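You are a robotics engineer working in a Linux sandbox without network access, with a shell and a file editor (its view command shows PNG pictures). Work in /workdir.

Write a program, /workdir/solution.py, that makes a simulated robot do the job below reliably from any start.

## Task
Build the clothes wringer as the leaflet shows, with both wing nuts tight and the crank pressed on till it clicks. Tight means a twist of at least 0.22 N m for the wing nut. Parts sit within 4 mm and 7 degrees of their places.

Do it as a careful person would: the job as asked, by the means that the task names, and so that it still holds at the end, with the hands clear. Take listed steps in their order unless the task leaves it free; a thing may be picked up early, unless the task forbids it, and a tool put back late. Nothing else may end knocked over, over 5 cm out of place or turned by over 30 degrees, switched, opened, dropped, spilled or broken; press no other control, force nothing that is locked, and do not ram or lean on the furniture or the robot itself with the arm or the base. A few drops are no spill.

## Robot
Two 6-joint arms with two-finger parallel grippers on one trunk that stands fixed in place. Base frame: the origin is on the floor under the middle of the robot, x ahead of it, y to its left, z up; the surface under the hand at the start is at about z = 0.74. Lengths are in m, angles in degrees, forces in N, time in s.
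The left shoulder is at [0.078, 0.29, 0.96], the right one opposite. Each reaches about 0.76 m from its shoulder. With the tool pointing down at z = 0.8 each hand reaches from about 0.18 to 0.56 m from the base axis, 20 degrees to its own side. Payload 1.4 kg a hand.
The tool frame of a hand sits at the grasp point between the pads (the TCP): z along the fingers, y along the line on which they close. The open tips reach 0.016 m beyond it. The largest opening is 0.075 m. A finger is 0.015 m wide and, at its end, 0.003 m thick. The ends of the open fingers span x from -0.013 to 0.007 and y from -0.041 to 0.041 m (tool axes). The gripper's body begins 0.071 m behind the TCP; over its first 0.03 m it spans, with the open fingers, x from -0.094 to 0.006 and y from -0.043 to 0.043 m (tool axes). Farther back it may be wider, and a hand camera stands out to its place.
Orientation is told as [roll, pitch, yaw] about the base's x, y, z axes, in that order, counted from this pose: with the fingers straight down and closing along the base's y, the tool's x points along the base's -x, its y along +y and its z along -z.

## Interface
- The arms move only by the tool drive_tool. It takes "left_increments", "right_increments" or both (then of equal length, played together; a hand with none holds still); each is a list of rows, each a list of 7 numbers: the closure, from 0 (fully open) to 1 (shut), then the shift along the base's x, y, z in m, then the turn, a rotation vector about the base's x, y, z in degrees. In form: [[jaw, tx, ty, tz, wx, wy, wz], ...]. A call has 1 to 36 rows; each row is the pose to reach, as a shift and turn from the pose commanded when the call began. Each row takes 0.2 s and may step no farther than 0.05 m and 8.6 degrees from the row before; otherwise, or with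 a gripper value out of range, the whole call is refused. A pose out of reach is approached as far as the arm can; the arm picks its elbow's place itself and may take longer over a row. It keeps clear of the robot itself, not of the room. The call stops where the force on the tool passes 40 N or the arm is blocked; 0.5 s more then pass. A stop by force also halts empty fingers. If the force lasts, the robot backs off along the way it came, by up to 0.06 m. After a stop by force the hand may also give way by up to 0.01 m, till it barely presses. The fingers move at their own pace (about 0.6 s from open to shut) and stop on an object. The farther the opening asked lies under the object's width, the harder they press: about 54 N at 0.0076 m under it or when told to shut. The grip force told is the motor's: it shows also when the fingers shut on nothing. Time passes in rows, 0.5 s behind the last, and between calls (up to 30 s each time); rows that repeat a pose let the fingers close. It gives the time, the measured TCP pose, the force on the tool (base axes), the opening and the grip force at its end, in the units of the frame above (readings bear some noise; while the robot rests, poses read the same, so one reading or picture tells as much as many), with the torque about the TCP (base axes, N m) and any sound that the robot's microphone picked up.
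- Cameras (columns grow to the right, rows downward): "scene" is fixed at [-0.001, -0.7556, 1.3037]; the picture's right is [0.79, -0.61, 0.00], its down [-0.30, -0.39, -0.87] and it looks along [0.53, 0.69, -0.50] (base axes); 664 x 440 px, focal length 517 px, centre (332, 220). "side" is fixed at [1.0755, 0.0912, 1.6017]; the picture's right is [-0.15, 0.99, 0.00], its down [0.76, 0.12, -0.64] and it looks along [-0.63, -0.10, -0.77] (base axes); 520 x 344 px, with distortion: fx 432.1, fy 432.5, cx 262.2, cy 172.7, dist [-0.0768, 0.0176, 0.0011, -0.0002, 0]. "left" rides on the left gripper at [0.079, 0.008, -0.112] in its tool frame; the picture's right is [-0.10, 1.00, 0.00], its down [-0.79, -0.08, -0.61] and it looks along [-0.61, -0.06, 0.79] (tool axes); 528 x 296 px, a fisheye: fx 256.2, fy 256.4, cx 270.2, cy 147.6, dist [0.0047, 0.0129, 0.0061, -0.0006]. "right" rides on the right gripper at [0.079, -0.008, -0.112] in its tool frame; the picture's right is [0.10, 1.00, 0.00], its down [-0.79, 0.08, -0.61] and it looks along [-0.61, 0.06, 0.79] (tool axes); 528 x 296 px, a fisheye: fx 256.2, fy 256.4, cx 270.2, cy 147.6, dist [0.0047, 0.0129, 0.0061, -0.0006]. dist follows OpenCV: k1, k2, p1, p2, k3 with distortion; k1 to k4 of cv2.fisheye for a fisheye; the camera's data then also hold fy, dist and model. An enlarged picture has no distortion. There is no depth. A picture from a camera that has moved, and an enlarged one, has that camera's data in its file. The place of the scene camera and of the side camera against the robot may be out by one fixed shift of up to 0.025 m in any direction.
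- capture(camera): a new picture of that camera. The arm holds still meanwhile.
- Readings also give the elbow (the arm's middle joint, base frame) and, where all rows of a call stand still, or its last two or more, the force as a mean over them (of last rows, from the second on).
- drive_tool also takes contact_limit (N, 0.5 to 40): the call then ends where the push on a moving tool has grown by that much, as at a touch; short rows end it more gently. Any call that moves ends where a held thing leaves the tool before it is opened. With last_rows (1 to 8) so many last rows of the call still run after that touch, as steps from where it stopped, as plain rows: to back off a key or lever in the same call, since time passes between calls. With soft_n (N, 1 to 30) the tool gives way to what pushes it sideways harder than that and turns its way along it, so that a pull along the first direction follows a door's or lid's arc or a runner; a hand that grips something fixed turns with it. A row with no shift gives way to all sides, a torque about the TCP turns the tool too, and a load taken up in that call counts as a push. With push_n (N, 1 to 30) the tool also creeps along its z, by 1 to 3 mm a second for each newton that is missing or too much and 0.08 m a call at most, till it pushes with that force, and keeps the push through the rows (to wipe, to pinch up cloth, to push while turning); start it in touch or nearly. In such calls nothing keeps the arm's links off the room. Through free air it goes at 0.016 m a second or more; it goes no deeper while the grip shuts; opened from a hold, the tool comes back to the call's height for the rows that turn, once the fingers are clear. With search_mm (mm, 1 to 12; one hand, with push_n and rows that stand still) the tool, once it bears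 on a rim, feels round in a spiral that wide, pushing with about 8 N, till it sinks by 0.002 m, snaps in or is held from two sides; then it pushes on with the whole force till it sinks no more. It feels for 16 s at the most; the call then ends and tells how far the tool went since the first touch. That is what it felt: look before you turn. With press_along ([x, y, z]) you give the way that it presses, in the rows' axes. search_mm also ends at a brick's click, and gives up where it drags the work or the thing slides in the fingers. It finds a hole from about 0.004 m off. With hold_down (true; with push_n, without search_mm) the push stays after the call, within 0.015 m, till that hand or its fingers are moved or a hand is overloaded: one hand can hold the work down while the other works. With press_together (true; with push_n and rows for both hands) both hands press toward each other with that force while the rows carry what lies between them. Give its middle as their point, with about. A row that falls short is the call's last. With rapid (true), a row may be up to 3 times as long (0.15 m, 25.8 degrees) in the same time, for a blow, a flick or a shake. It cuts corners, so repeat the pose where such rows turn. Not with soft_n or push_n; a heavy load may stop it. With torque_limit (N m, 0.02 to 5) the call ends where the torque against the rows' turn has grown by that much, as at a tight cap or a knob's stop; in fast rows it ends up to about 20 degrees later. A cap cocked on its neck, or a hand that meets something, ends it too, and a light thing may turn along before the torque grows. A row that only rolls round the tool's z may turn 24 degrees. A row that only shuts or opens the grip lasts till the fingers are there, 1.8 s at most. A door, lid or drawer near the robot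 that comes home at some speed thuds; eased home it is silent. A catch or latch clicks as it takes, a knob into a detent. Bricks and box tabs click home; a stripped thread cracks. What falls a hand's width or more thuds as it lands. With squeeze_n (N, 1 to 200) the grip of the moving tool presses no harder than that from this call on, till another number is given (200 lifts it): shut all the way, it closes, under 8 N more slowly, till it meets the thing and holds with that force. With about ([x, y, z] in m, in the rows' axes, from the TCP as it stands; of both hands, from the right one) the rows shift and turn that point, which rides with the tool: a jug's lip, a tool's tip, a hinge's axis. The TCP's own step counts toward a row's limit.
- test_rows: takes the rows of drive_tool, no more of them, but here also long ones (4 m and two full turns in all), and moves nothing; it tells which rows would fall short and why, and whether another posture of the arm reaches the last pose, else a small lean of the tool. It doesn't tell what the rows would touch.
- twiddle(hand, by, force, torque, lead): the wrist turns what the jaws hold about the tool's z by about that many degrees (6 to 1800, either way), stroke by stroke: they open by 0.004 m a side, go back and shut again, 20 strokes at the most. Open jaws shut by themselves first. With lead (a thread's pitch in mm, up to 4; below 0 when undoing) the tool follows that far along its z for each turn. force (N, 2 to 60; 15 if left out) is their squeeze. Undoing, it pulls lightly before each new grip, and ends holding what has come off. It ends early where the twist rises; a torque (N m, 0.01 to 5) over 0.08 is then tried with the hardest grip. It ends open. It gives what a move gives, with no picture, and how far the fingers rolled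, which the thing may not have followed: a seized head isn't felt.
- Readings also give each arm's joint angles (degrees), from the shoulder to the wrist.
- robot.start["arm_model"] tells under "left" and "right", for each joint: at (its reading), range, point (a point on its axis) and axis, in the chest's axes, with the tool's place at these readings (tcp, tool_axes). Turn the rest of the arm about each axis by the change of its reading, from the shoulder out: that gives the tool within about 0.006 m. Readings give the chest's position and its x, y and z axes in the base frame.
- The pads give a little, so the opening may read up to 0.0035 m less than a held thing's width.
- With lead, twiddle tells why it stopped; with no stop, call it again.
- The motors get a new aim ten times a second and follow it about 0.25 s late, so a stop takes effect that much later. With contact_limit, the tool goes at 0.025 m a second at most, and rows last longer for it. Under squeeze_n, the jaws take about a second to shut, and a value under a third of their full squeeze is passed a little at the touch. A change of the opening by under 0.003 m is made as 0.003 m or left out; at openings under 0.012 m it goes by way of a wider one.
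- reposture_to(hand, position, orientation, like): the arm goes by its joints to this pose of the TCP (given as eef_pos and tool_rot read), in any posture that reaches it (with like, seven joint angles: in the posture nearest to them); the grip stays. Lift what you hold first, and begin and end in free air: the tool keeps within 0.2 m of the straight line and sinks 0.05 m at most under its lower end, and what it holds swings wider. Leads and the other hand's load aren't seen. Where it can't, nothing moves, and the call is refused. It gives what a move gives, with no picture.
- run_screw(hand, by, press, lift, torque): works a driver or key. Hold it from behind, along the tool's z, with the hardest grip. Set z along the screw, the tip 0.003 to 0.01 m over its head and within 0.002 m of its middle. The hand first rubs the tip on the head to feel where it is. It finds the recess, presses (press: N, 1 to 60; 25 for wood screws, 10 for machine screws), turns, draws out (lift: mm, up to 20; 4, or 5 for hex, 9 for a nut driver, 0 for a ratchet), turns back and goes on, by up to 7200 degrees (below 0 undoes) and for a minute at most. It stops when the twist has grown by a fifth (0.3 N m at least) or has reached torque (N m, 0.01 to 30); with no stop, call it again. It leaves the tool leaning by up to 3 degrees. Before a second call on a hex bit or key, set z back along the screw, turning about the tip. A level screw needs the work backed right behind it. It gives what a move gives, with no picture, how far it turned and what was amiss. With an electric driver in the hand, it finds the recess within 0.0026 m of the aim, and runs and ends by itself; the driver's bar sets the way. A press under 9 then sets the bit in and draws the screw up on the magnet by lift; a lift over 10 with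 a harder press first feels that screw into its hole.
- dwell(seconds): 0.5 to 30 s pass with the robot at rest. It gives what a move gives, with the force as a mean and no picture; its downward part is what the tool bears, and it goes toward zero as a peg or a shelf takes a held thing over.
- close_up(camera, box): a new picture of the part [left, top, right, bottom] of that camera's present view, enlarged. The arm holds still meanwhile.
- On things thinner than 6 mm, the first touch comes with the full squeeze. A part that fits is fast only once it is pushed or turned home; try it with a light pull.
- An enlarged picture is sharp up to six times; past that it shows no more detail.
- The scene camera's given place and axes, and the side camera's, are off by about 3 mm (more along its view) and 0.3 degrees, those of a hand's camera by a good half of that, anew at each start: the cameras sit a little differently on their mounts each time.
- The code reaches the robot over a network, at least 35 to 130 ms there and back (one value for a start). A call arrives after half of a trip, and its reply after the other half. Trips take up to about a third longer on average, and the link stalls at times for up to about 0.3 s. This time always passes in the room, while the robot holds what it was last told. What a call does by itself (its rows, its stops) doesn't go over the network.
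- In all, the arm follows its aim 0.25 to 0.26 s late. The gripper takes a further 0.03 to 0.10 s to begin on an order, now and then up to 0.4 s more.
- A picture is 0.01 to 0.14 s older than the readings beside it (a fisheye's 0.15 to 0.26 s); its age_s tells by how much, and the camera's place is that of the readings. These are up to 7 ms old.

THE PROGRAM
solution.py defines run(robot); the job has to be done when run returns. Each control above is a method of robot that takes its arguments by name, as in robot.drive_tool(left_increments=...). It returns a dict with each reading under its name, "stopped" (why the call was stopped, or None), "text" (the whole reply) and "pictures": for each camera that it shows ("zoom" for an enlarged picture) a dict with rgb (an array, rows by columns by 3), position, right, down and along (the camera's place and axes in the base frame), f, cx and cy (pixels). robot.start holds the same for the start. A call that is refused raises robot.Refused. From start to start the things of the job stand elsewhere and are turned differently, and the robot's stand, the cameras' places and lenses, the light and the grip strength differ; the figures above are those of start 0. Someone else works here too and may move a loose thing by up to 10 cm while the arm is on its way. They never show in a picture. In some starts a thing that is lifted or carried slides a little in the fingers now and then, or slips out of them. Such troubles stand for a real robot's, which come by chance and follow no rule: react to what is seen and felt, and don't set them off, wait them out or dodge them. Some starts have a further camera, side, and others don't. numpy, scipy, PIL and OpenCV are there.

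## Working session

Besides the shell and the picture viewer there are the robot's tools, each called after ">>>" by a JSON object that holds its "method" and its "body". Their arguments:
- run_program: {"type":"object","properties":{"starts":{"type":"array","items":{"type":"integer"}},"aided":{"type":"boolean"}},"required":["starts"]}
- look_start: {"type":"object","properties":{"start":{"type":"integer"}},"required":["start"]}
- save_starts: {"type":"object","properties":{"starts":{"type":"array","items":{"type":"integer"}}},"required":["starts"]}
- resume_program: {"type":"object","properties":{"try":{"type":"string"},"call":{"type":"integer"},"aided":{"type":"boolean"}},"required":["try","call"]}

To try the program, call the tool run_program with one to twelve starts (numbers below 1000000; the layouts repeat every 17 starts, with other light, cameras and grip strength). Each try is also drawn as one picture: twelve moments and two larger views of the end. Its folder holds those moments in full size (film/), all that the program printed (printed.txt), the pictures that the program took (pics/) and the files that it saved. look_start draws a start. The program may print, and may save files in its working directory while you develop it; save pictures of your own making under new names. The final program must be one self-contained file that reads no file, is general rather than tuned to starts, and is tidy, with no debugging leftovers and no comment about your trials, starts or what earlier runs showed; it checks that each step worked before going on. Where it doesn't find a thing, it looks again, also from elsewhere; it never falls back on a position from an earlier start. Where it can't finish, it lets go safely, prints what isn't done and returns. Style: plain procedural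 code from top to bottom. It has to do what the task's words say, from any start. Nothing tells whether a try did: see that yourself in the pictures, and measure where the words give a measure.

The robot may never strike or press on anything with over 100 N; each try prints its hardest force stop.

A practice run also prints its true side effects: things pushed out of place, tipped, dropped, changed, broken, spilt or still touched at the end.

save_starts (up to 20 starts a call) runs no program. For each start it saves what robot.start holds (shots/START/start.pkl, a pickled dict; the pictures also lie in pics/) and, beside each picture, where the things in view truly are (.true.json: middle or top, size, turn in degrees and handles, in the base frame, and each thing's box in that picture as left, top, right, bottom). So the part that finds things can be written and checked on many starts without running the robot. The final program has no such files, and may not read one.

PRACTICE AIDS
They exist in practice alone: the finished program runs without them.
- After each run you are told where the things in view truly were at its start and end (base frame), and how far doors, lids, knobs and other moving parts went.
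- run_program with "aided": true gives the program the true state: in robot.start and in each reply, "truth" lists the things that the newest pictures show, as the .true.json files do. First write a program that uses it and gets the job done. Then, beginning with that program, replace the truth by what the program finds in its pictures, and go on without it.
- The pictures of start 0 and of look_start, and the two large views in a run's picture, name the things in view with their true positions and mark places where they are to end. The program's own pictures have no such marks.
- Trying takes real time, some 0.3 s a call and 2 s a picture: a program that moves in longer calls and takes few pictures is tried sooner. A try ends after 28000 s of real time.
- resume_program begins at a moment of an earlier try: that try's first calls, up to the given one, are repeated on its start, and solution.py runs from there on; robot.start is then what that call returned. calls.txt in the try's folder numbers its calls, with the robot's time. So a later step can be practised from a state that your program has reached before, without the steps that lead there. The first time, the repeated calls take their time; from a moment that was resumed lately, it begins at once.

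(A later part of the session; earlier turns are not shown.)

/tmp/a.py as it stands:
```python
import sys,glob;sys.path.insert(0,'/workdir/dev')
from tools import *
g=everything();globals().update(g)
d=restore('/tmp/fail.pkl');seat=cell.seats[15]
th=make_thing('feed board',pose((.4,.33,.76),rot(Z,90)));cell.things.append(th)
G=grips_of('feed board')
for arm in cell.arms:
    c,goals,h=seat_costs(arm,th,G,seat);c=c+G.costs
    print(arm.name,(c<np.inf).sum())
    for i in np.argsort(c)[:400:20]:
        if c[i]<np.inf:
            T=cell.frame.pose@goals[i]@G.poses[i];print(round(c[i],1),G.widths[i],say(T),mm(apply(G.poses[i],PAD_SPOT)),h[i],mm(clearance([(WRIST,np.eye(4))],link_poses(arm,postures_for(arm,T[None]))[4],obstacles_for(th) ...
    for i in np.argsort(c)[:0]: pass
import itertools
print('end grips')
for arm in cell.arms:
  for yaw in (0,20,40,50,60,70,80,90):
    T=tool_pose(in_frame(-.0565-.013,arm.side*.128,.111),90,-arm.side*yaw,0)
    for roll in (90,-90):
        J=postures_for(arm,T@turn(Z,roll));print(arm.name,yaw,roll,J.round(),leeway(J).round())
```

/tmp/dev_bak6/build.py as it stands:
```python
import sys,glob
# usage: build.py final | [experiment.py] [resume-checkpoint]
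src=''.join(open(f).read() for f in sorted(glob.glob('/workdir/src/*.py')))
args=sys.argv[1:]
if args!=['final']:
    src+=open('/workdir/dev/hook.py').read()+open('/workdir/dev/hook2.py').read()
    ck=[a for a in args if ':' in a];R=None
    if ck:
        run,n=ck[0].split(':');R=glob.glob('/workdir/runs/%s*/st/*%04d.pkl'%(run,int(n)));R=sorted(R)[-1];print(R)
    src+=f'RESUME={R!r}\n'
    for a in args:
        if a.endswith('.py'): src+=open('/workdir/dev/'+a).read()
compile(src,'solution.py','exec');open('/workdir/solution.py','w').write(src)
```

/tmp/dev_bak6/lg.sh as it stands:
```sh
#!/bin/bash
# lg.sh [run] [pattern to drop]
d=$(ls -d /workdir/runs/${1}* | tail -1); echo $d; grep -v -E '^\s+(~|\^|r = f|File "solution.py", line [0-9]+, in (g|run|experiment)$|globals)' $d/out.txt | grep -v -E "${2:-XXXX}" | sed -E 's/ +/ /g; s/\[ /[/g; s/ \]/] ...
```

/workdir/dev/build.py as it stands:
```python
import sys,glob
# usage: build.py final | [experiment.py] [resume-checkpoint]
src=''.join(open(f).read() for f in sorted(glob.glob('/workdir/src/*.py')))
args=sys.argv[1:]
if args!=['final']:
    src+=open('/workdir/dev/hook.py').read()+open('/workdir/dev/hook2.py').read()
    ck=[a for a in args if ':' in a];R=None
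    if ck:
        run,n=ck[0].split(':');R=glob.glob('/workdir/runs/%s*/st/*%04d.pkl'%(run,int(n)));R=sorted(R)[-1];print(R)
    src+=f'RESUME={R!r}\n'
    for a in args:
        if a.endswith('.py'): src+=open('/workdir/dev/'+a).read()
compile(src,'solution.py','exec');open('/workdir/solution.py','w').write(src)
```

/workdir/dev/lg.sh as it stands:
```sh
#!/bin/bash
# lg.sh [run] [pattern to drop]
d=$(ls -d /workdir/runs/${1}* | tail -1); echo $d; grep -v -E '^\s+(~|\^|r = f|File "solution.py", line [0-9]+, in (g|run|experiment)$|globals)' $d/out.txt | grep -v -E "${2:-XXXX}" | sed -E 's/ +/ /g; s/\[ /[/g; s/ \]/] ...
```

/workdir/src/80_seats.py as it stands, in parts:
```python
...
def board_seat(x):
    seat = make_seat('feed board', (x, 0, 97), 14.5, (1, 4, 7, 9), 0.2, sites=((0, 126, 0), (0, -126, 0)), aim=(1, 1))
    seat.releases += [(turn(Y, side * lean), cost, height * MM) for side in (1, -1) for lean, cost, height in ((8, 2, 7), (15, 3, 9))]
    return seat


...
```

```bash
cd /workdir; sed -i 's/seat=cell.seats\[15\]/seat=leaflet_seats()[15]/; s/\[:400:20\]/[:300:15]/' /tmp/a.py; sed -i 's/((8, 2, 7), (15, 3, 9))/((10, 2, 7), (19, 3, 9))/' src/80_seats.py; python3 /tmp/a.py | grep -B100 "end grips"
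```

```text
left 384
4.0 0.01 tilt80 yaw11 [-10.  40.   5.] 0.007 [11.1] 8.0
4.4 0.01 tilt71 yaw1 [-10.  40.   5.] 0.009000000000000001 [18.5] 22.0
4.8 0.01 tilt71 yaw1 [10. 40.  5.] 0.009000000000000001 [9.3] 20.0
5.0 0.01 tilt72 yaw22 [ 10. -40.   5.] 0.009000000000000001 [30.] 10.0
5.3 0.046 tilt21 yaw-28 [  0. -30.   7.] 0.009000000000000001 [30.] 33.0
5.4 0.01 tilt71 yaw-10 [-10. -40.   5.] 0.009000000000000001 [3.] 35.0
5.7 0.046 tilt21 yaw-28 [ 0. 60.  7.] 0.009000000000000001 [30.] 37.0
6.0 0.046 tilt27 yaw-48 [ 0. 60.  7.] 0.009000000000000001 [30.] 41.0
6.1 0.01 tilt72 yaw-20 [ 10. -80.   5.] 0.009000000000000001 [4.1] 10.0
6.4 0.046 tilt21 yaw29 [0. 0. 7.] 0.009000000000000001 [21.1] 13.0
6.6 0.01 tilt71 yaw1 [-10. -40.   5.] 0.009000000000000001 [3.5] 4.0
7.0 0.046 tilt21 yaw-28 [ 0. 90.  7.] 0.009000000000000001 [30.] 12.0
7.1 0.01 tilt71 yaw-10 [-10. -80.   5.] 0.009000000000000001 [-0.3] 27.0
7.3 0.046 tilt21 yaw29 [ 0. 90.  7.] 0.009000000000000001 [24.2] 30.0
7.6 0.01 tilt71 yaw1 [ 17. 131.   5.] 0.009000000000000001 [7.7] 17.0
8.0 0.01 tilt72 yaw22 [-13. 125.   5.] 0.009000000000000001 [17.8] 12.0
8.2 0.046 tilt21 yaw29 [   0. -120.    7.] 0.009000000000000001 [25.4] 34.0
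8.4 0.01 tilt71 yaw1 [-10. -80.   5.] 0.009000000000000001 [-0.5] 8.0
8.7 0.046 tilt44 yaw-68 [  0. 132.   7.] 0.009000000000000001 [26.3] 29.0
8.7 0.046 tilt27 yaw49 [   0. -132.    7.] 0.009000000000000001 [12.9] 30.0
right 414
4.2 0.01 tilt71 yaw-10 [-10.   0.   5.] 0.009000000000000001 [16.6] 20.0
4.6 0.01 tilt72 yaw-20 [-10. -40.   5.] 0.009000000000000001 [17.6] 13.0
4.8 0.01 tilt71 yaw-10 [10. 40.  5.] 0.009000000000000001 [7.] 20.0
5.2 0.01 tilt72 yaw-20 [10. 80.  5.] 0.009000000000000001 [16.8] 15.0
5.4 0.01 tilt74 yaw-31 [10.  0.  5.] 0.009000000000000001 [29.5] 10.0
5.6 0.046 tilt35 yaw61 [ 0. 30.  7.] 0.009000000000000001 [30.] 44.0
6.0 0.046 tilt27 yaw49 [  0. -60.   7.] 0.009000000000000001 [30.] 47.0
6.1 0.046 tilt53 yaw75 [ 0. 30.  7.] 0.009000000000000001 [30.] 38.0
6.3 0.01 tilt71 yaw-10 [10. 80.  5.] 0.009000000000000001 [4.] 23.0
6.5 0.046 tilt21 yaw-28 [ 0. 60.  7.] 0.009000000000000001 [30.] 36.0
6.7 0.01 tilt72 yaw22 [10.  0.  5.] 0.009000000000000001 [-2.8] 15.0
6.9 0.01 tilt71 yaw11 [ 10. -40.   5.] 0.009000000000000001 [-0.4] 34.0
7.0 0.046 tilt21 yaw29 [  0. -60.   7.] 0.009000000000000001 [30.] 31.0
7.2 0.046 tilt21 yaw-28 [ 0. 90.  7.] 0.009000000000000001 [30.] 39.0
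7.5 0.01 tilt74 yaw-31 [ -13. -125.    5.] 0.009000000000000001 [25.6] 11.0
7.6 0.046 tilt35 yaw61 [   0. -120.    7.] 0.009000000000000001 [30.] 29.0
7.8 0.01 tilt71 yaw1 [-10.  40.   5.] 0.009000000000000001 [0.9] 5.0
7.9 0.01 tilt81 yaw62 [ 13. 125.   5.] 0.009000000000000001 [30.] 7.0
8.1 0.046 tilt44 yaw69 [  0. 132.   7.] 0.009000000000000001 [30.] 36.0
8.2 0.046 tilt21 yaw-28 [  0. 120.   7.] 0.009000000000000001 [30.] 42.0
end grips
```

```bash
cd /workdir; python3 dev/build.py
```

```text
(no output)
```

>>> {"method": "run_program", "body": {"starts": [9,2,4]}}

```text
start 9: the program ran to its end; ended at 1055 s after 517 calls; force stops 0; side effects: wr lower is still touched; picture: runs/038_start9/film.png
truly, at the start (base frame, m): wringer frame middle [0.455, -0.04, 0.843], turned -90.0 degrees; drip pan middle [0.455, -0.277, 0.759], turned 0.0 degrees; bottom bearing middle [0.231, -0.035, 0.758], turned -66.0 degrees; tall bearing middle [0.323, 0.106, 0.77], turned -90.0 degrees; pinned bearing middle [0.323, 0.048, 0.764], turned -90.0 degrees; coil spring middle [0.205, 0.015, 0.748], turned -90.0 degrees; feed board middle [0.395, 0.335, 0.761], turned 0.0 degrees; bottom bearing middle [0.358, -0.071, 0.755], turned 0.0 degrees; tall bearing middle [0.323, -0.186, 0.77], turned -90.0 degrees; pinned bearing middle [0.351, -0.128, 0.761], turned 97.0 degrees; coil spring middle [0.245, -0.114, 0.763], turned -72.0 degrees; feed board middle [0.395, -0.468, 0.761], turned 0.0 degrees; grey roller middle [0.393, 0.176, 0.77], turned -90.0 degrees; cream roller middle [0.395, 0.256, 0.77], turned -90.0 degrees; red bridge middle [0.368, -0.377, 0.762], turned 3.0 degrees; wing nut middle [0.255, 0.108, 0.756], turned -54.0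 degrees
truly, at the end (base frame, m): wringer frame middle [0.467, -0.044, 0.843], turned -85.0 degrees; drip pan middle [0.467, -0.045, 0.764], turned 95.0 degrees; bottom bearing middle [0.457, 0.08, 0.82], turned 95.0 degrees; tall bearing middle [0.323, 0.106, 0.77], turned -90.0 degrees; pinned bearing middle [0.323, 0.048, 0.764], turned -90.0 degrees; coil spring middle [0.205, 0.015, 0.748], turned -90.0 degrees; feed board middle [0.395, 0.335, 0.761], turned 0.0 degrees; bottom bearing middle [0.476, -0.168, 0.82], turned 95.0 degrees; tall bearing middle [0.323, -0.186, 0.77], turned -90.0 degrees; pinned bearing middle [0.351, -0.128, 0.761], turned 96.0 degrees; coil spring middle [0.245, -0.114, 0.763], turned -72.0 degrees; feed board middle [0.395, -0.468, 0.761], turned 0.0 degrees; grey roller middle [0.464, -0.03, 0.909], turned -172.0 degrees; cream roller middle [0.395, 0.256, 0.77], turned -90.0 degrees; red bridge middle [0.368, -0.377, 0.762], turned 3.0 degrees; wing nut middle [0.256, 0.106, 0.755], turned -54.0 degrees

start 2: the program ran to its end; ended at 709 s after 457 calls; force stops 0; side effects: wr lower is still touched; picture: runs/038_start2/film.png
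truly, at the start (base frame, m): wringer frame middle [0.605, 0.06, 0.843], turned -90.0 degrees; drip pan middle [0.605, -0.177, 0.759], turned 0.0 degrees; bottom bearing middle [0.486, 0.042, 0.758], turned 123.0 degrees; tall bearing middle [0.492, 0.174, 0.77], turned 5.0 degrees; pinned bearing middle [0.383, -0.029, 0.764], turned 163.0 degrees; coil spring middle [0.385, 0.031, 0.763], turned 145.0 degrees; feed board middle [0.545, 0.435, 0.761], turned 0.0 degrees; bottom bearing middle [0.367, 0.08, 0.755], turned -157.0 degrees; tall bearing middle [0.473, -0.086, 0.77], turned -90.0 degrees; pinned bearing middle [0.473, -0.028, 0.764], turned -90.0 degrees; coil spring middle [0.427, 0.026, 0.763], turned 105.0 degrees; feed board middle [0.545, -0.368, 0.761], turned 0.0 degrees; grey roller middle [0.543, 0.276, 0.77], turned -90.0 degrees; cream roller middle [0.545, 0.356, 0.77], turned -90.0 degrees; red bridge middle [0.545, -0.285, 0.762], turned 0.0 degrees; wing nut middle [0.421, 0.163, 0.756], turned 138.0 degrees
truly, at the end (base frame, m): wringer frame middle [0.601, 0.059, 0.843], turned -91.0 degrees; drip pan middle [0.601, 0.061, 0.764], turned 89.0 degrees; bottom bearing middle [0.602, 0.184, 0.82], turned 89.0 degrees; tall bearing middle [0.492, 0.174, 0.77], turned 5.0 degrees; pinned bearing middle [0.383, -0.029, 0.764], turned 163.0 degrees; coil spring middle [0.385, 0.031, 0.763], turned 145.0 degrees; feed board middle [0.545, 0.435, 0.761], turned 0.0 degrees; bottom bearing middle [0.598, -0.065, 0.82], turned 89.0 degrees; tall bearing middle [0.473, -0.086, 0.77], turned -90.0 degrees; pinned bearing middle [0.432, -0.027, 0.764], turned -92.0 degrees; coil spring middle [0.427, 0.026, 0.763], turned 105.0 degrees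; feed board middle [0.545, -0.368, 0.761], turned 0.0 degrees; grey roller middle [0.596, -0.027, 1.022], turned -35.0 degrees; cream roller middle [0.545, 0.356, 0.77], turned -90.0 degrees; red bridge middle [0.545, -0.285, 0.762], turned 0.0 degrees; wing nut middle [0.422, 0.162, 0.755], turned 138.0 degrees

start 4: the program ran to its end; ended at 2013 s after 1192 calls; force stops 1, the hardest at 74 N; side effects: none; picture: runs/038_start4/film.png
truly, at the start (base frame, m): wringer frame middle [0.555, -0.09, 0.843], turned -90.0 degrees; drip pan middle [0.555, -0.327, 0.759], turned 0.0 degrees; bottom bearing middle [0.323, -0.128, 0.756], turned -107.0 degrees; tall bearing middle [0.423, 0.056, 0.77], turned -90.0 degrees; pinned bearing middle [0.423, -0.002, 0.764], turned -90.0 degrees; coil spring middle [0.444, -0.052, 0.763], turned -12.0 degrees; feed board middle [0.495, 0.285, 0.761], turned 0.0 degrees; bottom bearing middle [0.371, -0.05, 0.758], turned 75.0 degrees; tall bearing middle [0.423, -0.236, 0.77], turned -90.0 degrees; pinned bearing middle [0.423, -0.178, 0.764], turned -90.0 degrees; coil spring middle [0.315, -0.054, 0.755], turned 22.0 degrees; feed board middle [0.495, -0.518, 0.761], turned 0.0 degrees; grey roller middle [0.493, 0.126, 0.77], turned -90.0 degrees; cream roller middle [0.495, 0.206, 0.77], turned -90.0 degrees; red bridge middle [0.495, -0.435, 0.762], turned 0.0 degrees; wing nut middle [0.354, 0.02, 0.758], turned -90.0 degrees
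truly, at the end (base frame, m): wringer frame middle [0.555, -0.09, 0.843], turned -90.0 degrees; drip pan middle [0.556, -0.089, 0.764], turned 90.0 degrees; bottom bearing middle [0.556, -0.216, 0.82], turned -90.0 degrees; tall bearing middle [0.555, 0.035, 0.853], turned -90.0 degrees; pinned bearing middle [0.555, 0.035, 0.891], turned -90.0 degrees; coil spring middle [0.554, -0.215, 0.909], turned -38.0 degrees; feed board middle [0.495, 0.285, 0.761], turned 0.0 degrees; bottom bearing middle [0.555, 0.035, 0.82], turned 90.0 degrees; tall bearing middle [0.555, -0.215, 0.853], turned -90.0 degrees; pinned bearing middle [0.555, -0.215, 0.891], turned -89.0 degrees; coil spring middle [0.556, 0.035, 0.909], turned 112.0 degrees; feed board middle [0.611, -0.091, 0.843], turned 90.0 degrees; grey roller middle [0.555, -0.102, 0.83], turned -180.0 degrees; cream roller middle [0.554, -0.089, 0.875], turned -180.0 degrees; red bridge middle [0.556, -0.09, 0.931], turned 90.0 degrees; wing nut middle [0.535, 0.035, 0.947], turned -8.0 degrees
```

```bash
cd /workdir; for d in $(ls -d runs/* | tail -3); do echo $d; grep -E '== CK|^[a-zA-Z]|END|STOPPED|SOUND' $d/out.txt | cut -c1-150; done
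```

```text
runs/038_start2
[35 54s] == CK survey wall 207 cpu 108
drip pan: the drip pan sits amiss
[129 229s] == CK drip pan wall 428 cpu 151
[163 292s] == CK bottom bearing wall 506 cpu 169
[195 351s] == CK bottom bearing wall 578 cpu 183
grey roller: the left arm fell short of its goal
grey roller: the right arm fell short of its goal
grey roller: the left arm fell short of its goal
grey roller: the grey roller does not go in
grey roller: the left arm fell short of its goal
grey roller: the right arm fell short of its goal
grey roller: the right arm fell short of its goal
grey roller: the right arm fell short of its goal
Giving up: the grey roller could not be fitted
The left hand is not clear: there is no place to lay the grey roller down
Not done: grey roller, tall bearing, tall bearing, cream roller, pinned bearing, pinned bearing, spring, spring, bridge, wing nut, wing nut, feed boar
[457 709s] END wall 1185 cpu 302
runs/038_start4
[35 56s] == CK survey wall 204 cpu 99
[67 140s] == CK drip pan wall 310 cpu 118
[96 192s] == CK bottom bearing wall 377 cpu 133
[146 278s] == CK bottom bearing wall 482 cpu 152
[178 342s] == CK grey roller wall 565 cpu 167
[206 394s] == CK tall bearing wall 637 cpu 180
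[246 460s] == CK tall bearing wall 732 cpu 198
[285 522s] == CK cream roller wall 823 cpu 217
[312 566s] == CK pinned bearing wall 886 cpu 230
[339 611s] == CK pinned bearing wall 957 cpu 242
[371 685s] == CK spring wall 1098 cpu 277
[402 748s] == CK spring wall 1213 cpu 305
[456 850s] == CK bridge wall 1390 cpu 329
[630 1195s] STOPPED stopped in row 8 (left hand): the torque grew by the amount asked; the commanded pose is now the measured one
[635 1201s] == CK wing nut wall 2202 cpu 391
wing nut: the wing nut was missed by the fingers, which shut to 0 mm
wing nut: the wing nut was missed by the fingers, which shut to 23 mm
[874 1659s] STOPPED stopped in row 3 (right hand): the torque grew by the amount asked; the commanded pose is now the measured one
[879 1666s] == CK wing nut wall 3039 cpu 463
feed board: the feed board does not go in
[1132 1928s] == CK feed board wall 3658 cpu 524
feed board: the right arm fell short of its goal
feed board: the right arm fell short of its goal
feed board: the right arm fell short of its goal
feed board: the right arm fell short of its goal
feed board: the right arm fell short of its goal
feed board: the right arm fell short of its goal
[1176 1987s] STOPPED stopped in row 2 (right hand): the force on the tool passed its limit at 74 N (the readings are from after the stop); the command
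feed board: the right arm fell short of its goal
feed board: the right arm fell short of its goal
Giving up: the feed board could not be fitted
The right hand is not clear: the right arm fell short of its goal
Not done: feed board, crank
[1192 2013s] END wall 3724 cpu 530
runs/038_start9
[41 99s] == CK survey wall 250 cpu 120
[67 155s] == CK drip pan wall 320 cpu 135
[104 222s] == CK bottom bearing wall 408 cpu 155
bottom bearing: the bottom bearing was missed by the fingers, which shut to 0 mm
bottom bearing: the bottom bearing is not where it was
bottom bearing: the bottom bearing was missed by the fingers, which shut to 0 mm
bottom bearing: the right arm fell short of its goal
bottom bearing: the right arm fell short of its goal
bottom bearing: the right arm fell short of its goal
[343 776s] == CK bottom bearing wall 1321 cpu 350
grey roller: the left arm fell short of its goal
grey roller: the left arm fell short of its goal
grey roller: the left arm fell short of its goal
grey roller: the left arm fell short of its goal
[486 996s] STOPPED stopped in row 12 (left hand): the arm was blocked; the commanded pose is now the measured one
grey roller: the left arm was stopped: stopped in row 12 (left hand): the arm was blocked; the commanded pose is now the measured one
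[495 1012s] STOPPED stopped in row 11 (left hand): the arm was blocked; the commanded pose is now the measured one
grey roller: the left arm was stopped: stopped in row 11 (left hand): the arm was blocked; the commanded pose is now the measured one
grey roller: the left arm fell short of its goal
grey roller: the left arm fell short of its goal
Giving up: the grey roller could not be fitted
The left hand is not clear: there is no place to lay the grey roller down
Not done: grey roller, tall bearing, tall bearing, cream roller, pinned bearing, pinned bearing, spring, spring, bridge, wing nut, wing nut, feed boar
[517 1055s] END wall 1824 cpu 432
```

```bash
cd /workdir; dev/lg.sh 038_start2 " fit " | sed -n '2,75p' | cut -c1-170
```

```text
[35 54s] SEARCH
[35 54s] survey lacks []
[35 54s] == CK survey wall 207 cpu 108
[35 54s] TAKE r drip pan [0.5 -239.4 22.7] w1 tilt20 yaw1 [49.6 60. 16.]
[43 97s] took 2.5 [0. -1.2 0.] [-0.2 0. 0.]
[45 99s] INSERT r drip pan [0. 0. 12.5] h1 tilt23 yaw64
[48 109s] M r NOFRAME L23 [-2. -1.2 42.] [0.3 -9.2 0.6] v [2.2 2.2] F [-6. -2. -1.]
[50 116s] M l L23 [-0.4 3.9 46.1] [0.1 -9.5 0.8] v [1.5 1.4] F [-3. -2. -1.]
[51 116s] M l L23 [-0.4 4. 46.1] [0.1 -9.5 0.8] v [1.4 1.4] F [-3. -2. -1.]
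[52 120s] settle r [1.1 -0.3 -6.1] [-0.3 -0.1 0.]
[54 120s] M lr L9 [-1.9 -2.4 24.4] [-0. -9.8 -0.3] v [0.5 0.3] F [3. 2. -1.]
[55 124s] settle r [-4. -1.5 -0.4] [-0.3 0.7 0.]
[57 124s] M lr L9 [-4.6 -1.3 28.7] [-0.4 -9.3 -0.1] v [0.4 0.3] F [0. 1. -1.]
[58 128s] settle r [-0.7 -0. 4.1] [-0. 0.3 -0.1]
[60 128s] M lr L9 [-1.4 0.2 34.4] [-0.1 -9.6 -0.2] v [0.3 0.3] F [-3. -2. -1.]
[63 132s] M lr L1 [-0.4 1.9 24.2] [0.1 -9.8 -0.2] v [0.3 0.2] F [-0. 0. -0.]
[66 134s] M lr L1 [-0.5 2.1 21.8] [0.4 -10. -0.1] v [0.3 0.2] F [-0. -1. 1.]
[70 140s] M lr L0 [-1.8 1.6 13.5] [-0.1 0.3 -1.1] v [0.4 0.4] F 
[70 140s] sits False [[-0.0, 2.5, 1.1], [-3.5, 2.6, 1.4]]
[75 150s] M l L0 [-1. 0.3 11.7] [-0.9 -0.1 -1.7] v [0.8 0.6] F 
[75 150s] sits False [[1.8, 1.7, -2.3], [-3.8, 1.8, 0.6]]
[78 154s] M l L0 [-2.5 0.9 12.9] [-0.4 0.5 -0.9] v [0.7 0.6] F 
[78 154s] sits False [[-0.9, 1.7, 0.1], [-4.0, 1.7, 1.6]]
drip pan: the drip pan sits amiss
[78 154s] RECOVER
[86 169s] TAKE l drip pan [-4. 1.5 25.1] w1 tilt50 yaw-93 [49.6 60. 16.]
[94 183s] took 2.5 [0. 0.2 3.] [0.1 0. 0.]
[96 185s] INSERT l drip pan [0. 0. 12.5] h1 tilt48 yaw-90
[99 188s] M l L23 [0.9 -0.4 40.] [-0.5 0.3 0.5] v [1.2 1.2] F [-2. 2. -1.]
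[101 195s] M r L23 [0.7 -1.4 40.] [0. 0.2 0.4] v [0.5 0.4] F [-1. 1. -1.]
[102 195s] M r L23 [0.7 -1.5 40.1] [0. 0.1 0.4] v [0.4 0.3] F [-1. 1. -1.]
[103 199s] settle l [-1.7 -0. -1.3] [0.2 0.3 -0.1]
[105 199s] M rl L9 [-2.4 -1.1 19.8] [0.2 0.4 -0.1] v [0.3 0.3] F [-1. -0. -0.]
[106 203s] settle l [-0.5 1.7 -0.8] [0.1 0.1 -0.]
[108 203s] M rl L9 [-0.7 1.5 20.5] [0. 0.1 -0.] v [0.3 0.3] F [0. -1. -1.]
[111 206s] M rl L1 [-0.1 1.3 19.2] [-0.1 -0.1 -0.] v [0.3 0.3] F [-3. -1. 2.]
[114 209s] M rl L1 [3.4 -0. 16.1] [-0.5 -0.8 -0.] v [0.3 0.3] F [-4. -0. 1.]
[117 216s] settle l [0.2 -0.3 5.4] [0.1 -0.5 -0.]
[119 216s] M rl L9 [-1.6 -0.3 27.6] [0.3 -0.4 -0.] v [0.4 0.4] F [1. -0. 0.]
[122 220s] M rl L1 [-0.1 0. 16.5] [-0.1 -0.7 0.1] v [0.3 0.3] F [-1. 0. -1.]
[125 223s] M rl L1 [-0.1 -0. 14.7] [-0.1 -0.7 0.] v [0.3 0.3] F [-2. 1. 1.]
[129 229s] M rl L0 [-1.2 0.4 13.5] [0.5 0.4 0.2] v [0.4 0.3] F 
[129 229s] sits True [[-1.6, 0.2, 2.1], [-0.8, 0.2, 0.5]]
[129 229s] ended at [-1.2 0.4 13.5] [-0.64 0.73 -179.77]
[129 229s] == CK drip pan wall 428 cpu 151
[130 238s] TAKE l bottom bearing [-119. -16.6 14.8] w27 tilt41 yaw32 [-11. 0. 18.]
[138 254s] took 26.0 [0.4 0. 0.5] [0. -0.2 0.]
[140 255s] INSERT l bottom bearing [0. 126. 70.] h47 tilt42 yaw-2
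[143 261s] M l L133 [-1.3 127.5 199.] [0.2 0.4 0.5] v [0.8] F [3. -1. 0.]
[145 268s] M r L133 [-1.7 128.1 199.2] [0.2 0.4 0.6] v [0.7] F [4. -1. 1.]
[146 268s] M r L133 [-1.9 128.3 199.5] [0.2 0.5 0.5] v [0.7] F [4. -1. 1.]
[147 273s] settle l [-0.2 0.5 -0.3] [0. 0.2 0.]
[149 273s] M rl L119 [0. 126.6 188.6] [-0.1 0.2 0.] v [0.5] F [2. -1. 3.]
[150 277s] settle l [0.7 -1.5 0.6] [0. 0. -0.3]
[152 277s] M rl L119 [0.7 124.5 189.8] [-0. 0. -0.4] v [0.4] F [1. -0. 1.]
[153 280s] settle l [-0.5 0.3 -2.7] [0.1 0.3 0.]
[155 280s] M rl L119 [-0.7 126.4 186.2] [0.1 0.4 0.] v [0.4] F [1. -0. 2.]
[158 284s] M rl L105 [0.2 126.8 178.9] [-0.1 0.1 -0.] v [0.4] F [1. -0. 1.]
[163 292s] M rl L0 [0.3 125.8 68.8] [-0.1 -0. -0.3] v [0.6] F 
[163 292s] sits True [[0.3, -0.2, -1.2]]
[163 292s] ended at [0.3 125.8 68.8] [-0.12 -0.04 -0.28]
[163 292s] == CK bottom bearing wall 506 cpu 169
[164 300s] TAKE r bottom bearing [-239.1 19.6 13.7] w27 tilt43 yaw85 [-11. 0. 18.]
[172 315s] took 26.0 [-0.9 0. 0.8] [0. -0. 0.]
[174 317s] INSERT r bottom bearing [0. -126. 70.] h37 tilt40 yaw-2
[178 325s] M r L133 [1. -123.6 207.2] [0.3 -0.2 -0.1] v [0.8] F [-0. 0. 0.]
[180 332s] M l L133 [1.3 -123.9 207.2] [0.3 -0.2 -0.2] v [0.7] F [-3. -1. -1.]
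[181 332s] M l L133 [1.3 -124. 207.2] [0.3 -0.1 -0.1] v [0.7] F [-3. -1. -1.]
[182 336s] settle r [-0.2 0.1 -3.4] [-0.1 0.7 0.1]
[184 336s] M lr L119 [-0.6 -125.5 184.9] [-0.2 0.8 0.2] v [0.5] F [4. 2. 2.]
[185 339s] settle r [-0.9 0.2 -1.8] [-0. 0.1 0.1]
[187 339s] M lr L119 [-0.3 -125.9 188.] [-0.1 0.2 0.1] v [0.4] F [4. 1. 1.]
[190 343s] M lr L105 [-0.2 -125.8 174.9] [-0.1 0.3 0.1] v [0.4] F [3. 2. -0.]
[195 351s] M lr L0 [0.6 -126.6 69.4] [-0.7 0.1 -0.1] v [0.6] F 
```

```bash
cd /workdir; dev/lg.sh 038_start2 " fit " | sed -n '79,150p' | cut -c1-170
```

```text
[196 359s] TAKE l grey roller [-62.2 216.6 25.7] w44 tilt10 yaw-1 [0. -20. 4.]
[204 372s] took 43.0 [-0. 1.6 -0.8] [0.1 0. 0.]
[206 374s] INSERT l grey roller [0. 0. 89.2] h1 tilt75 yaw9
[210 384s] M l L126 [-0.2 -0.1 218.2] [0.3 1.2 0.8] v [1.5 1.5] F [-2. 1. -3.]
[212 391s] M r NOFRAME L126 [0. 0.9 218.] [0.6 1. 0.4] v [1.1 1.1] F [-2. 1. -3.]
[213 391s] M r L126 [-1.3 1.7 218.4] [0.3 1. -0.1] v [0.4 0.4] F [-2. 1. -3.]
[214 394s] settle l [-2.6 -0.6 17.4] [0.7 1.1 -0.4]
[216 394s] M rl L112 [-2.4 1.3 219.] [0.6 1. -0.3] v [0.3 0.3] F [-1. 1. -3.]
[217 397s] settle l [-3.4 -4.8 25.4] [2. 0.7 -0.1]
[219 397s] M rl NOFRAME L112 [-3.3 -5.2 227.] [2. 0.7 -0.1] v [0.4 0.4] F [-1. 1. -8.]
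[220 401s] settle l [-4.4 -3.8 36.5] [1.6 -0.2 0.1]
[222 401s] M rl NOFRAME L112 [-4.8 -4.9 238.2] [1.6 -0.2 0.1] v [0.4 0.4] F [0. -1. -4.]
[223 405s] settle l [-4.3 0.1 31.5] [1.2 0.1 0.3]
[225 405s] M rl NOFRAME L112 [-4.5 0.4 233.1] [1.2 0.1 0.3] v [0.5 0.5] F [0. 0. -4.]
[226 409s] settle l [-4.7 3. 24.] [0.9 0.8 0.2]
[228 409s] M rl L112 [-4.7 1.3 224.6] [0.8 1.3 0.1] v [0.3 0.3] F [-1. -1. -3.]
[229 413s] settle l [-6. 3.5 16.2] [0.9 0.9 0.1]
[231 413s] M rl L112 [-5.9 3.9 217.8] [0.9 1.1 0.1] v [0.3 0.3] F [1. -1. -2.]
[234 419s] M rl L98 [-4.7 4.8 184.7] [0.5 1.3 0.] v [0.4 0.4] F [-0. -0. -4.]
grey roller: the left arm fell short of its goal
[236 427s] RECOVER
[243 437s] INSERT l grey roller [0. 0. 89.2] h1 tilt46 yaw10
grey roller: the right arm fell short of its goal
[245 442s] RECOVER
[252 452s] INSERT l grey roller [0. 0. 89.2] h1 tilt46 yaw9
[256 464s] M l L126 [0.8 -5.2 231.3] [-1. 0.2 1.4] v [1.4 1.4] F [-5. 2. -5.]
[258 472s] M r L126 [2.2 -5.3 231.1] [-0.9 0.2 1.6] v [0.8 0.8] F [-4. 2. -5.]
[260 472s] M r L126 [6. -2.1 228.7] [-1.2 0.1 1.6] v [0.6 0.6] F [-4. 2. -5.]
[261 478s] settle l [-0.8 0.9 0.1] [0.4 1.7 0.7]
[264 478s] M rl L112 [-2.7 0.2 200.6] [0.4 2.1 1.] v [0.5 0.5] F [2. -2. -4.]
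[265 483s] settle l [-1. 0.5 3.3] [0.4 1.3 0.2]
[268 483s] M rl L112 [-1.4 0.7 204.6] [0.4 1.4 0.3] v [0.4 0.4] F [-1. -1. -5.]
[272 489s] M rl L98 [-0.6 0.2 196.1] [0. 1. 0.3] v [0.5 0.5] F [2. -2. -4.]
[276 494s] M rl L98 [-0.3 -0.3 191.3] [-0.1 0.5 0.4] v [0.5 0.5] F [1. -0. -4.]
grey roller: the left arm fell short of its goal
[278 502s] RECOVER
[285 512s] INSERT l grey roller [0. 0. 89.2] h1 tilt76 yaw6
[289 523s] M l NOFRAME L126 [-6. 2.4 232.3] [1.1 0.2 -0.7] v [1.5 1.5] F [2. -0. -5.]
[291 530s] M r L126 [-5.3 2.7 232.1] [1.1 0.2 -0.7] v [0.6 0.6] F [4. -2. -6.]
[292 530s] M r L126 [-5.4 3.1 231.9] [1.1 0.2 -0.7] v [0.4 0.4] F [4. -2. -6.]
[293 533s] settle l [-7.1 0.7 31.3] [1.1 0. -0.9]
[295 533s] M rl L112 [-6. 2.3 232.4] [1.1 0.1 -0.7] v [0.4 0.4] F [2. -1. -6.]
[296 535s] settle l [-7. 2.3 34.] [1.3 -0.2 -0.4]
[298 535s] M rl L112 [-6.8 2.8 235.5] [1.3 -0.1 -0.3] v [0.4 0.4] F [0. 0. -6.]
[299 538s] settle l [-7.3 2. 36.9] [1.2 -0.5 -0.4]
[301 538s] M rl L112 [-7.6 2.1 239.] [1.2 -0.3 -0.3] v [0.3 0.3] F [0. -0. -6.]
[302 541s] settle l [-7.6 2.1 37.7] [1.2 -0.4 -0.3]
[304 541s] M rl L112 [-7.4 1.9 239.2] [1.2 -0.4 -0.2] v [0.3 0.3] F [0. 0. -8.]
[305 543s] settle l [-7.4 1.6 37.9] [1.1 -0.5 -0.2]
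[307 543s] M rl L112 [-7.3 1.5 239.6] [1.1 -0.4 -0.2] v [0.3 0.3] F [-1. 0. -7.]
[308 546s] settle l [-7.3 1.6 38.4] [1.1 -0.6 -0.2]
[310 546s] M rl L112 [-7.2 1.4 240.1] [1.1 -0.5 -0.2] v [0.3 0.3] F [-0. 1. -6.]
[313 549s] M rl L98 [-7. 1.4 240.8] [1.1 -0.5 -0.2] v [0.4 0.3] F [0. 0. -7.]
[316 552s] M rl L98 [-6.9 1. 241.3] [1.1 -0.6 -0.2] v [0.4 0.3] F [1. 0. -6.]
[319 556s] settle l [-9.1 1.3 40.5] [0.9 -0.7 -0.6]
[321 556s] M rl L112 [-6.8 0.7 242.1] [1. -0.6 -0.4] v [0.4 0.4] F [1. 0. -7.]
[322 558s] settle l [-9.3 1.2 40.7] [0.9 -0.8 -0.4]
[324 558s] M rl L112 [-6.9 0.5 242.5] [0.9 -0.7 -0.4] v [0.4 0.3] F [1. 1. -6.]
[325 561s] settle l [-9.2 1.2 41.2] [0.9 -0.8 -0.4]
[327 561s] M rl L112 [-6.8 0.4 242.9] [0.9 -0.7 -0.4] v [0.4 0.3] F [0. -0. -7.]
[328 564s] settle l [-9.1 0.9 41.7] [0.9 -0.8 -0.4]
[330 564s] M rl L112 [-6.7 0.2 243.3] [0.9 -0.7 -0.4] v [0.4 0.3] F [0. -0. -6.]
[331 566s] settle l [-9.1 0.8 42.] [0.9 -0.9 -0.4]
[333 566s] M rl L112 [-6.7 0. 243.6] [0.9 -0.8 -0.4] v [0.4 0.3] F [1. 0. -5.]
[334 569s] settle l [-9.1 0.6 42.4] [0.9 -0.8 -0.4]
[336 569s] M rl L112 [-6.6 -0.1 244.] [0.9 -0.8 -0.4] v [0.4 0.3] F [1. -1. -6.]
[339 572s] M rl L98 [-6.6 -0.2 244.5] [0.9 -0.8 -0.4] v [0.4 0.4] F [1. 1. -6.]
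[342 575s] M rl L98 [-6.4 -0.1 244.7] [0.9 -0.8 -0.4] v [0.4 0.3] F [0. -0. -4.]
[345 579s] settle l [-5.5 1.4 43.7] [0.9 -0.9 -0.3]
[347 579s] M rl L112 [-6.8 -0.4 245.3] [1. -0.9 -0.2] v [0.5 0.4] F [0. -0. -6.]
[348 581s] settle l [-5.5 1.4 43.8] [0.9 -0.9 -0.2]
[350 581s] M rl L112 [-6.8 -0.5 245.5] [1. -0.9 -0.1] v [0.4 0.3] F [1. -0. -6.]
```

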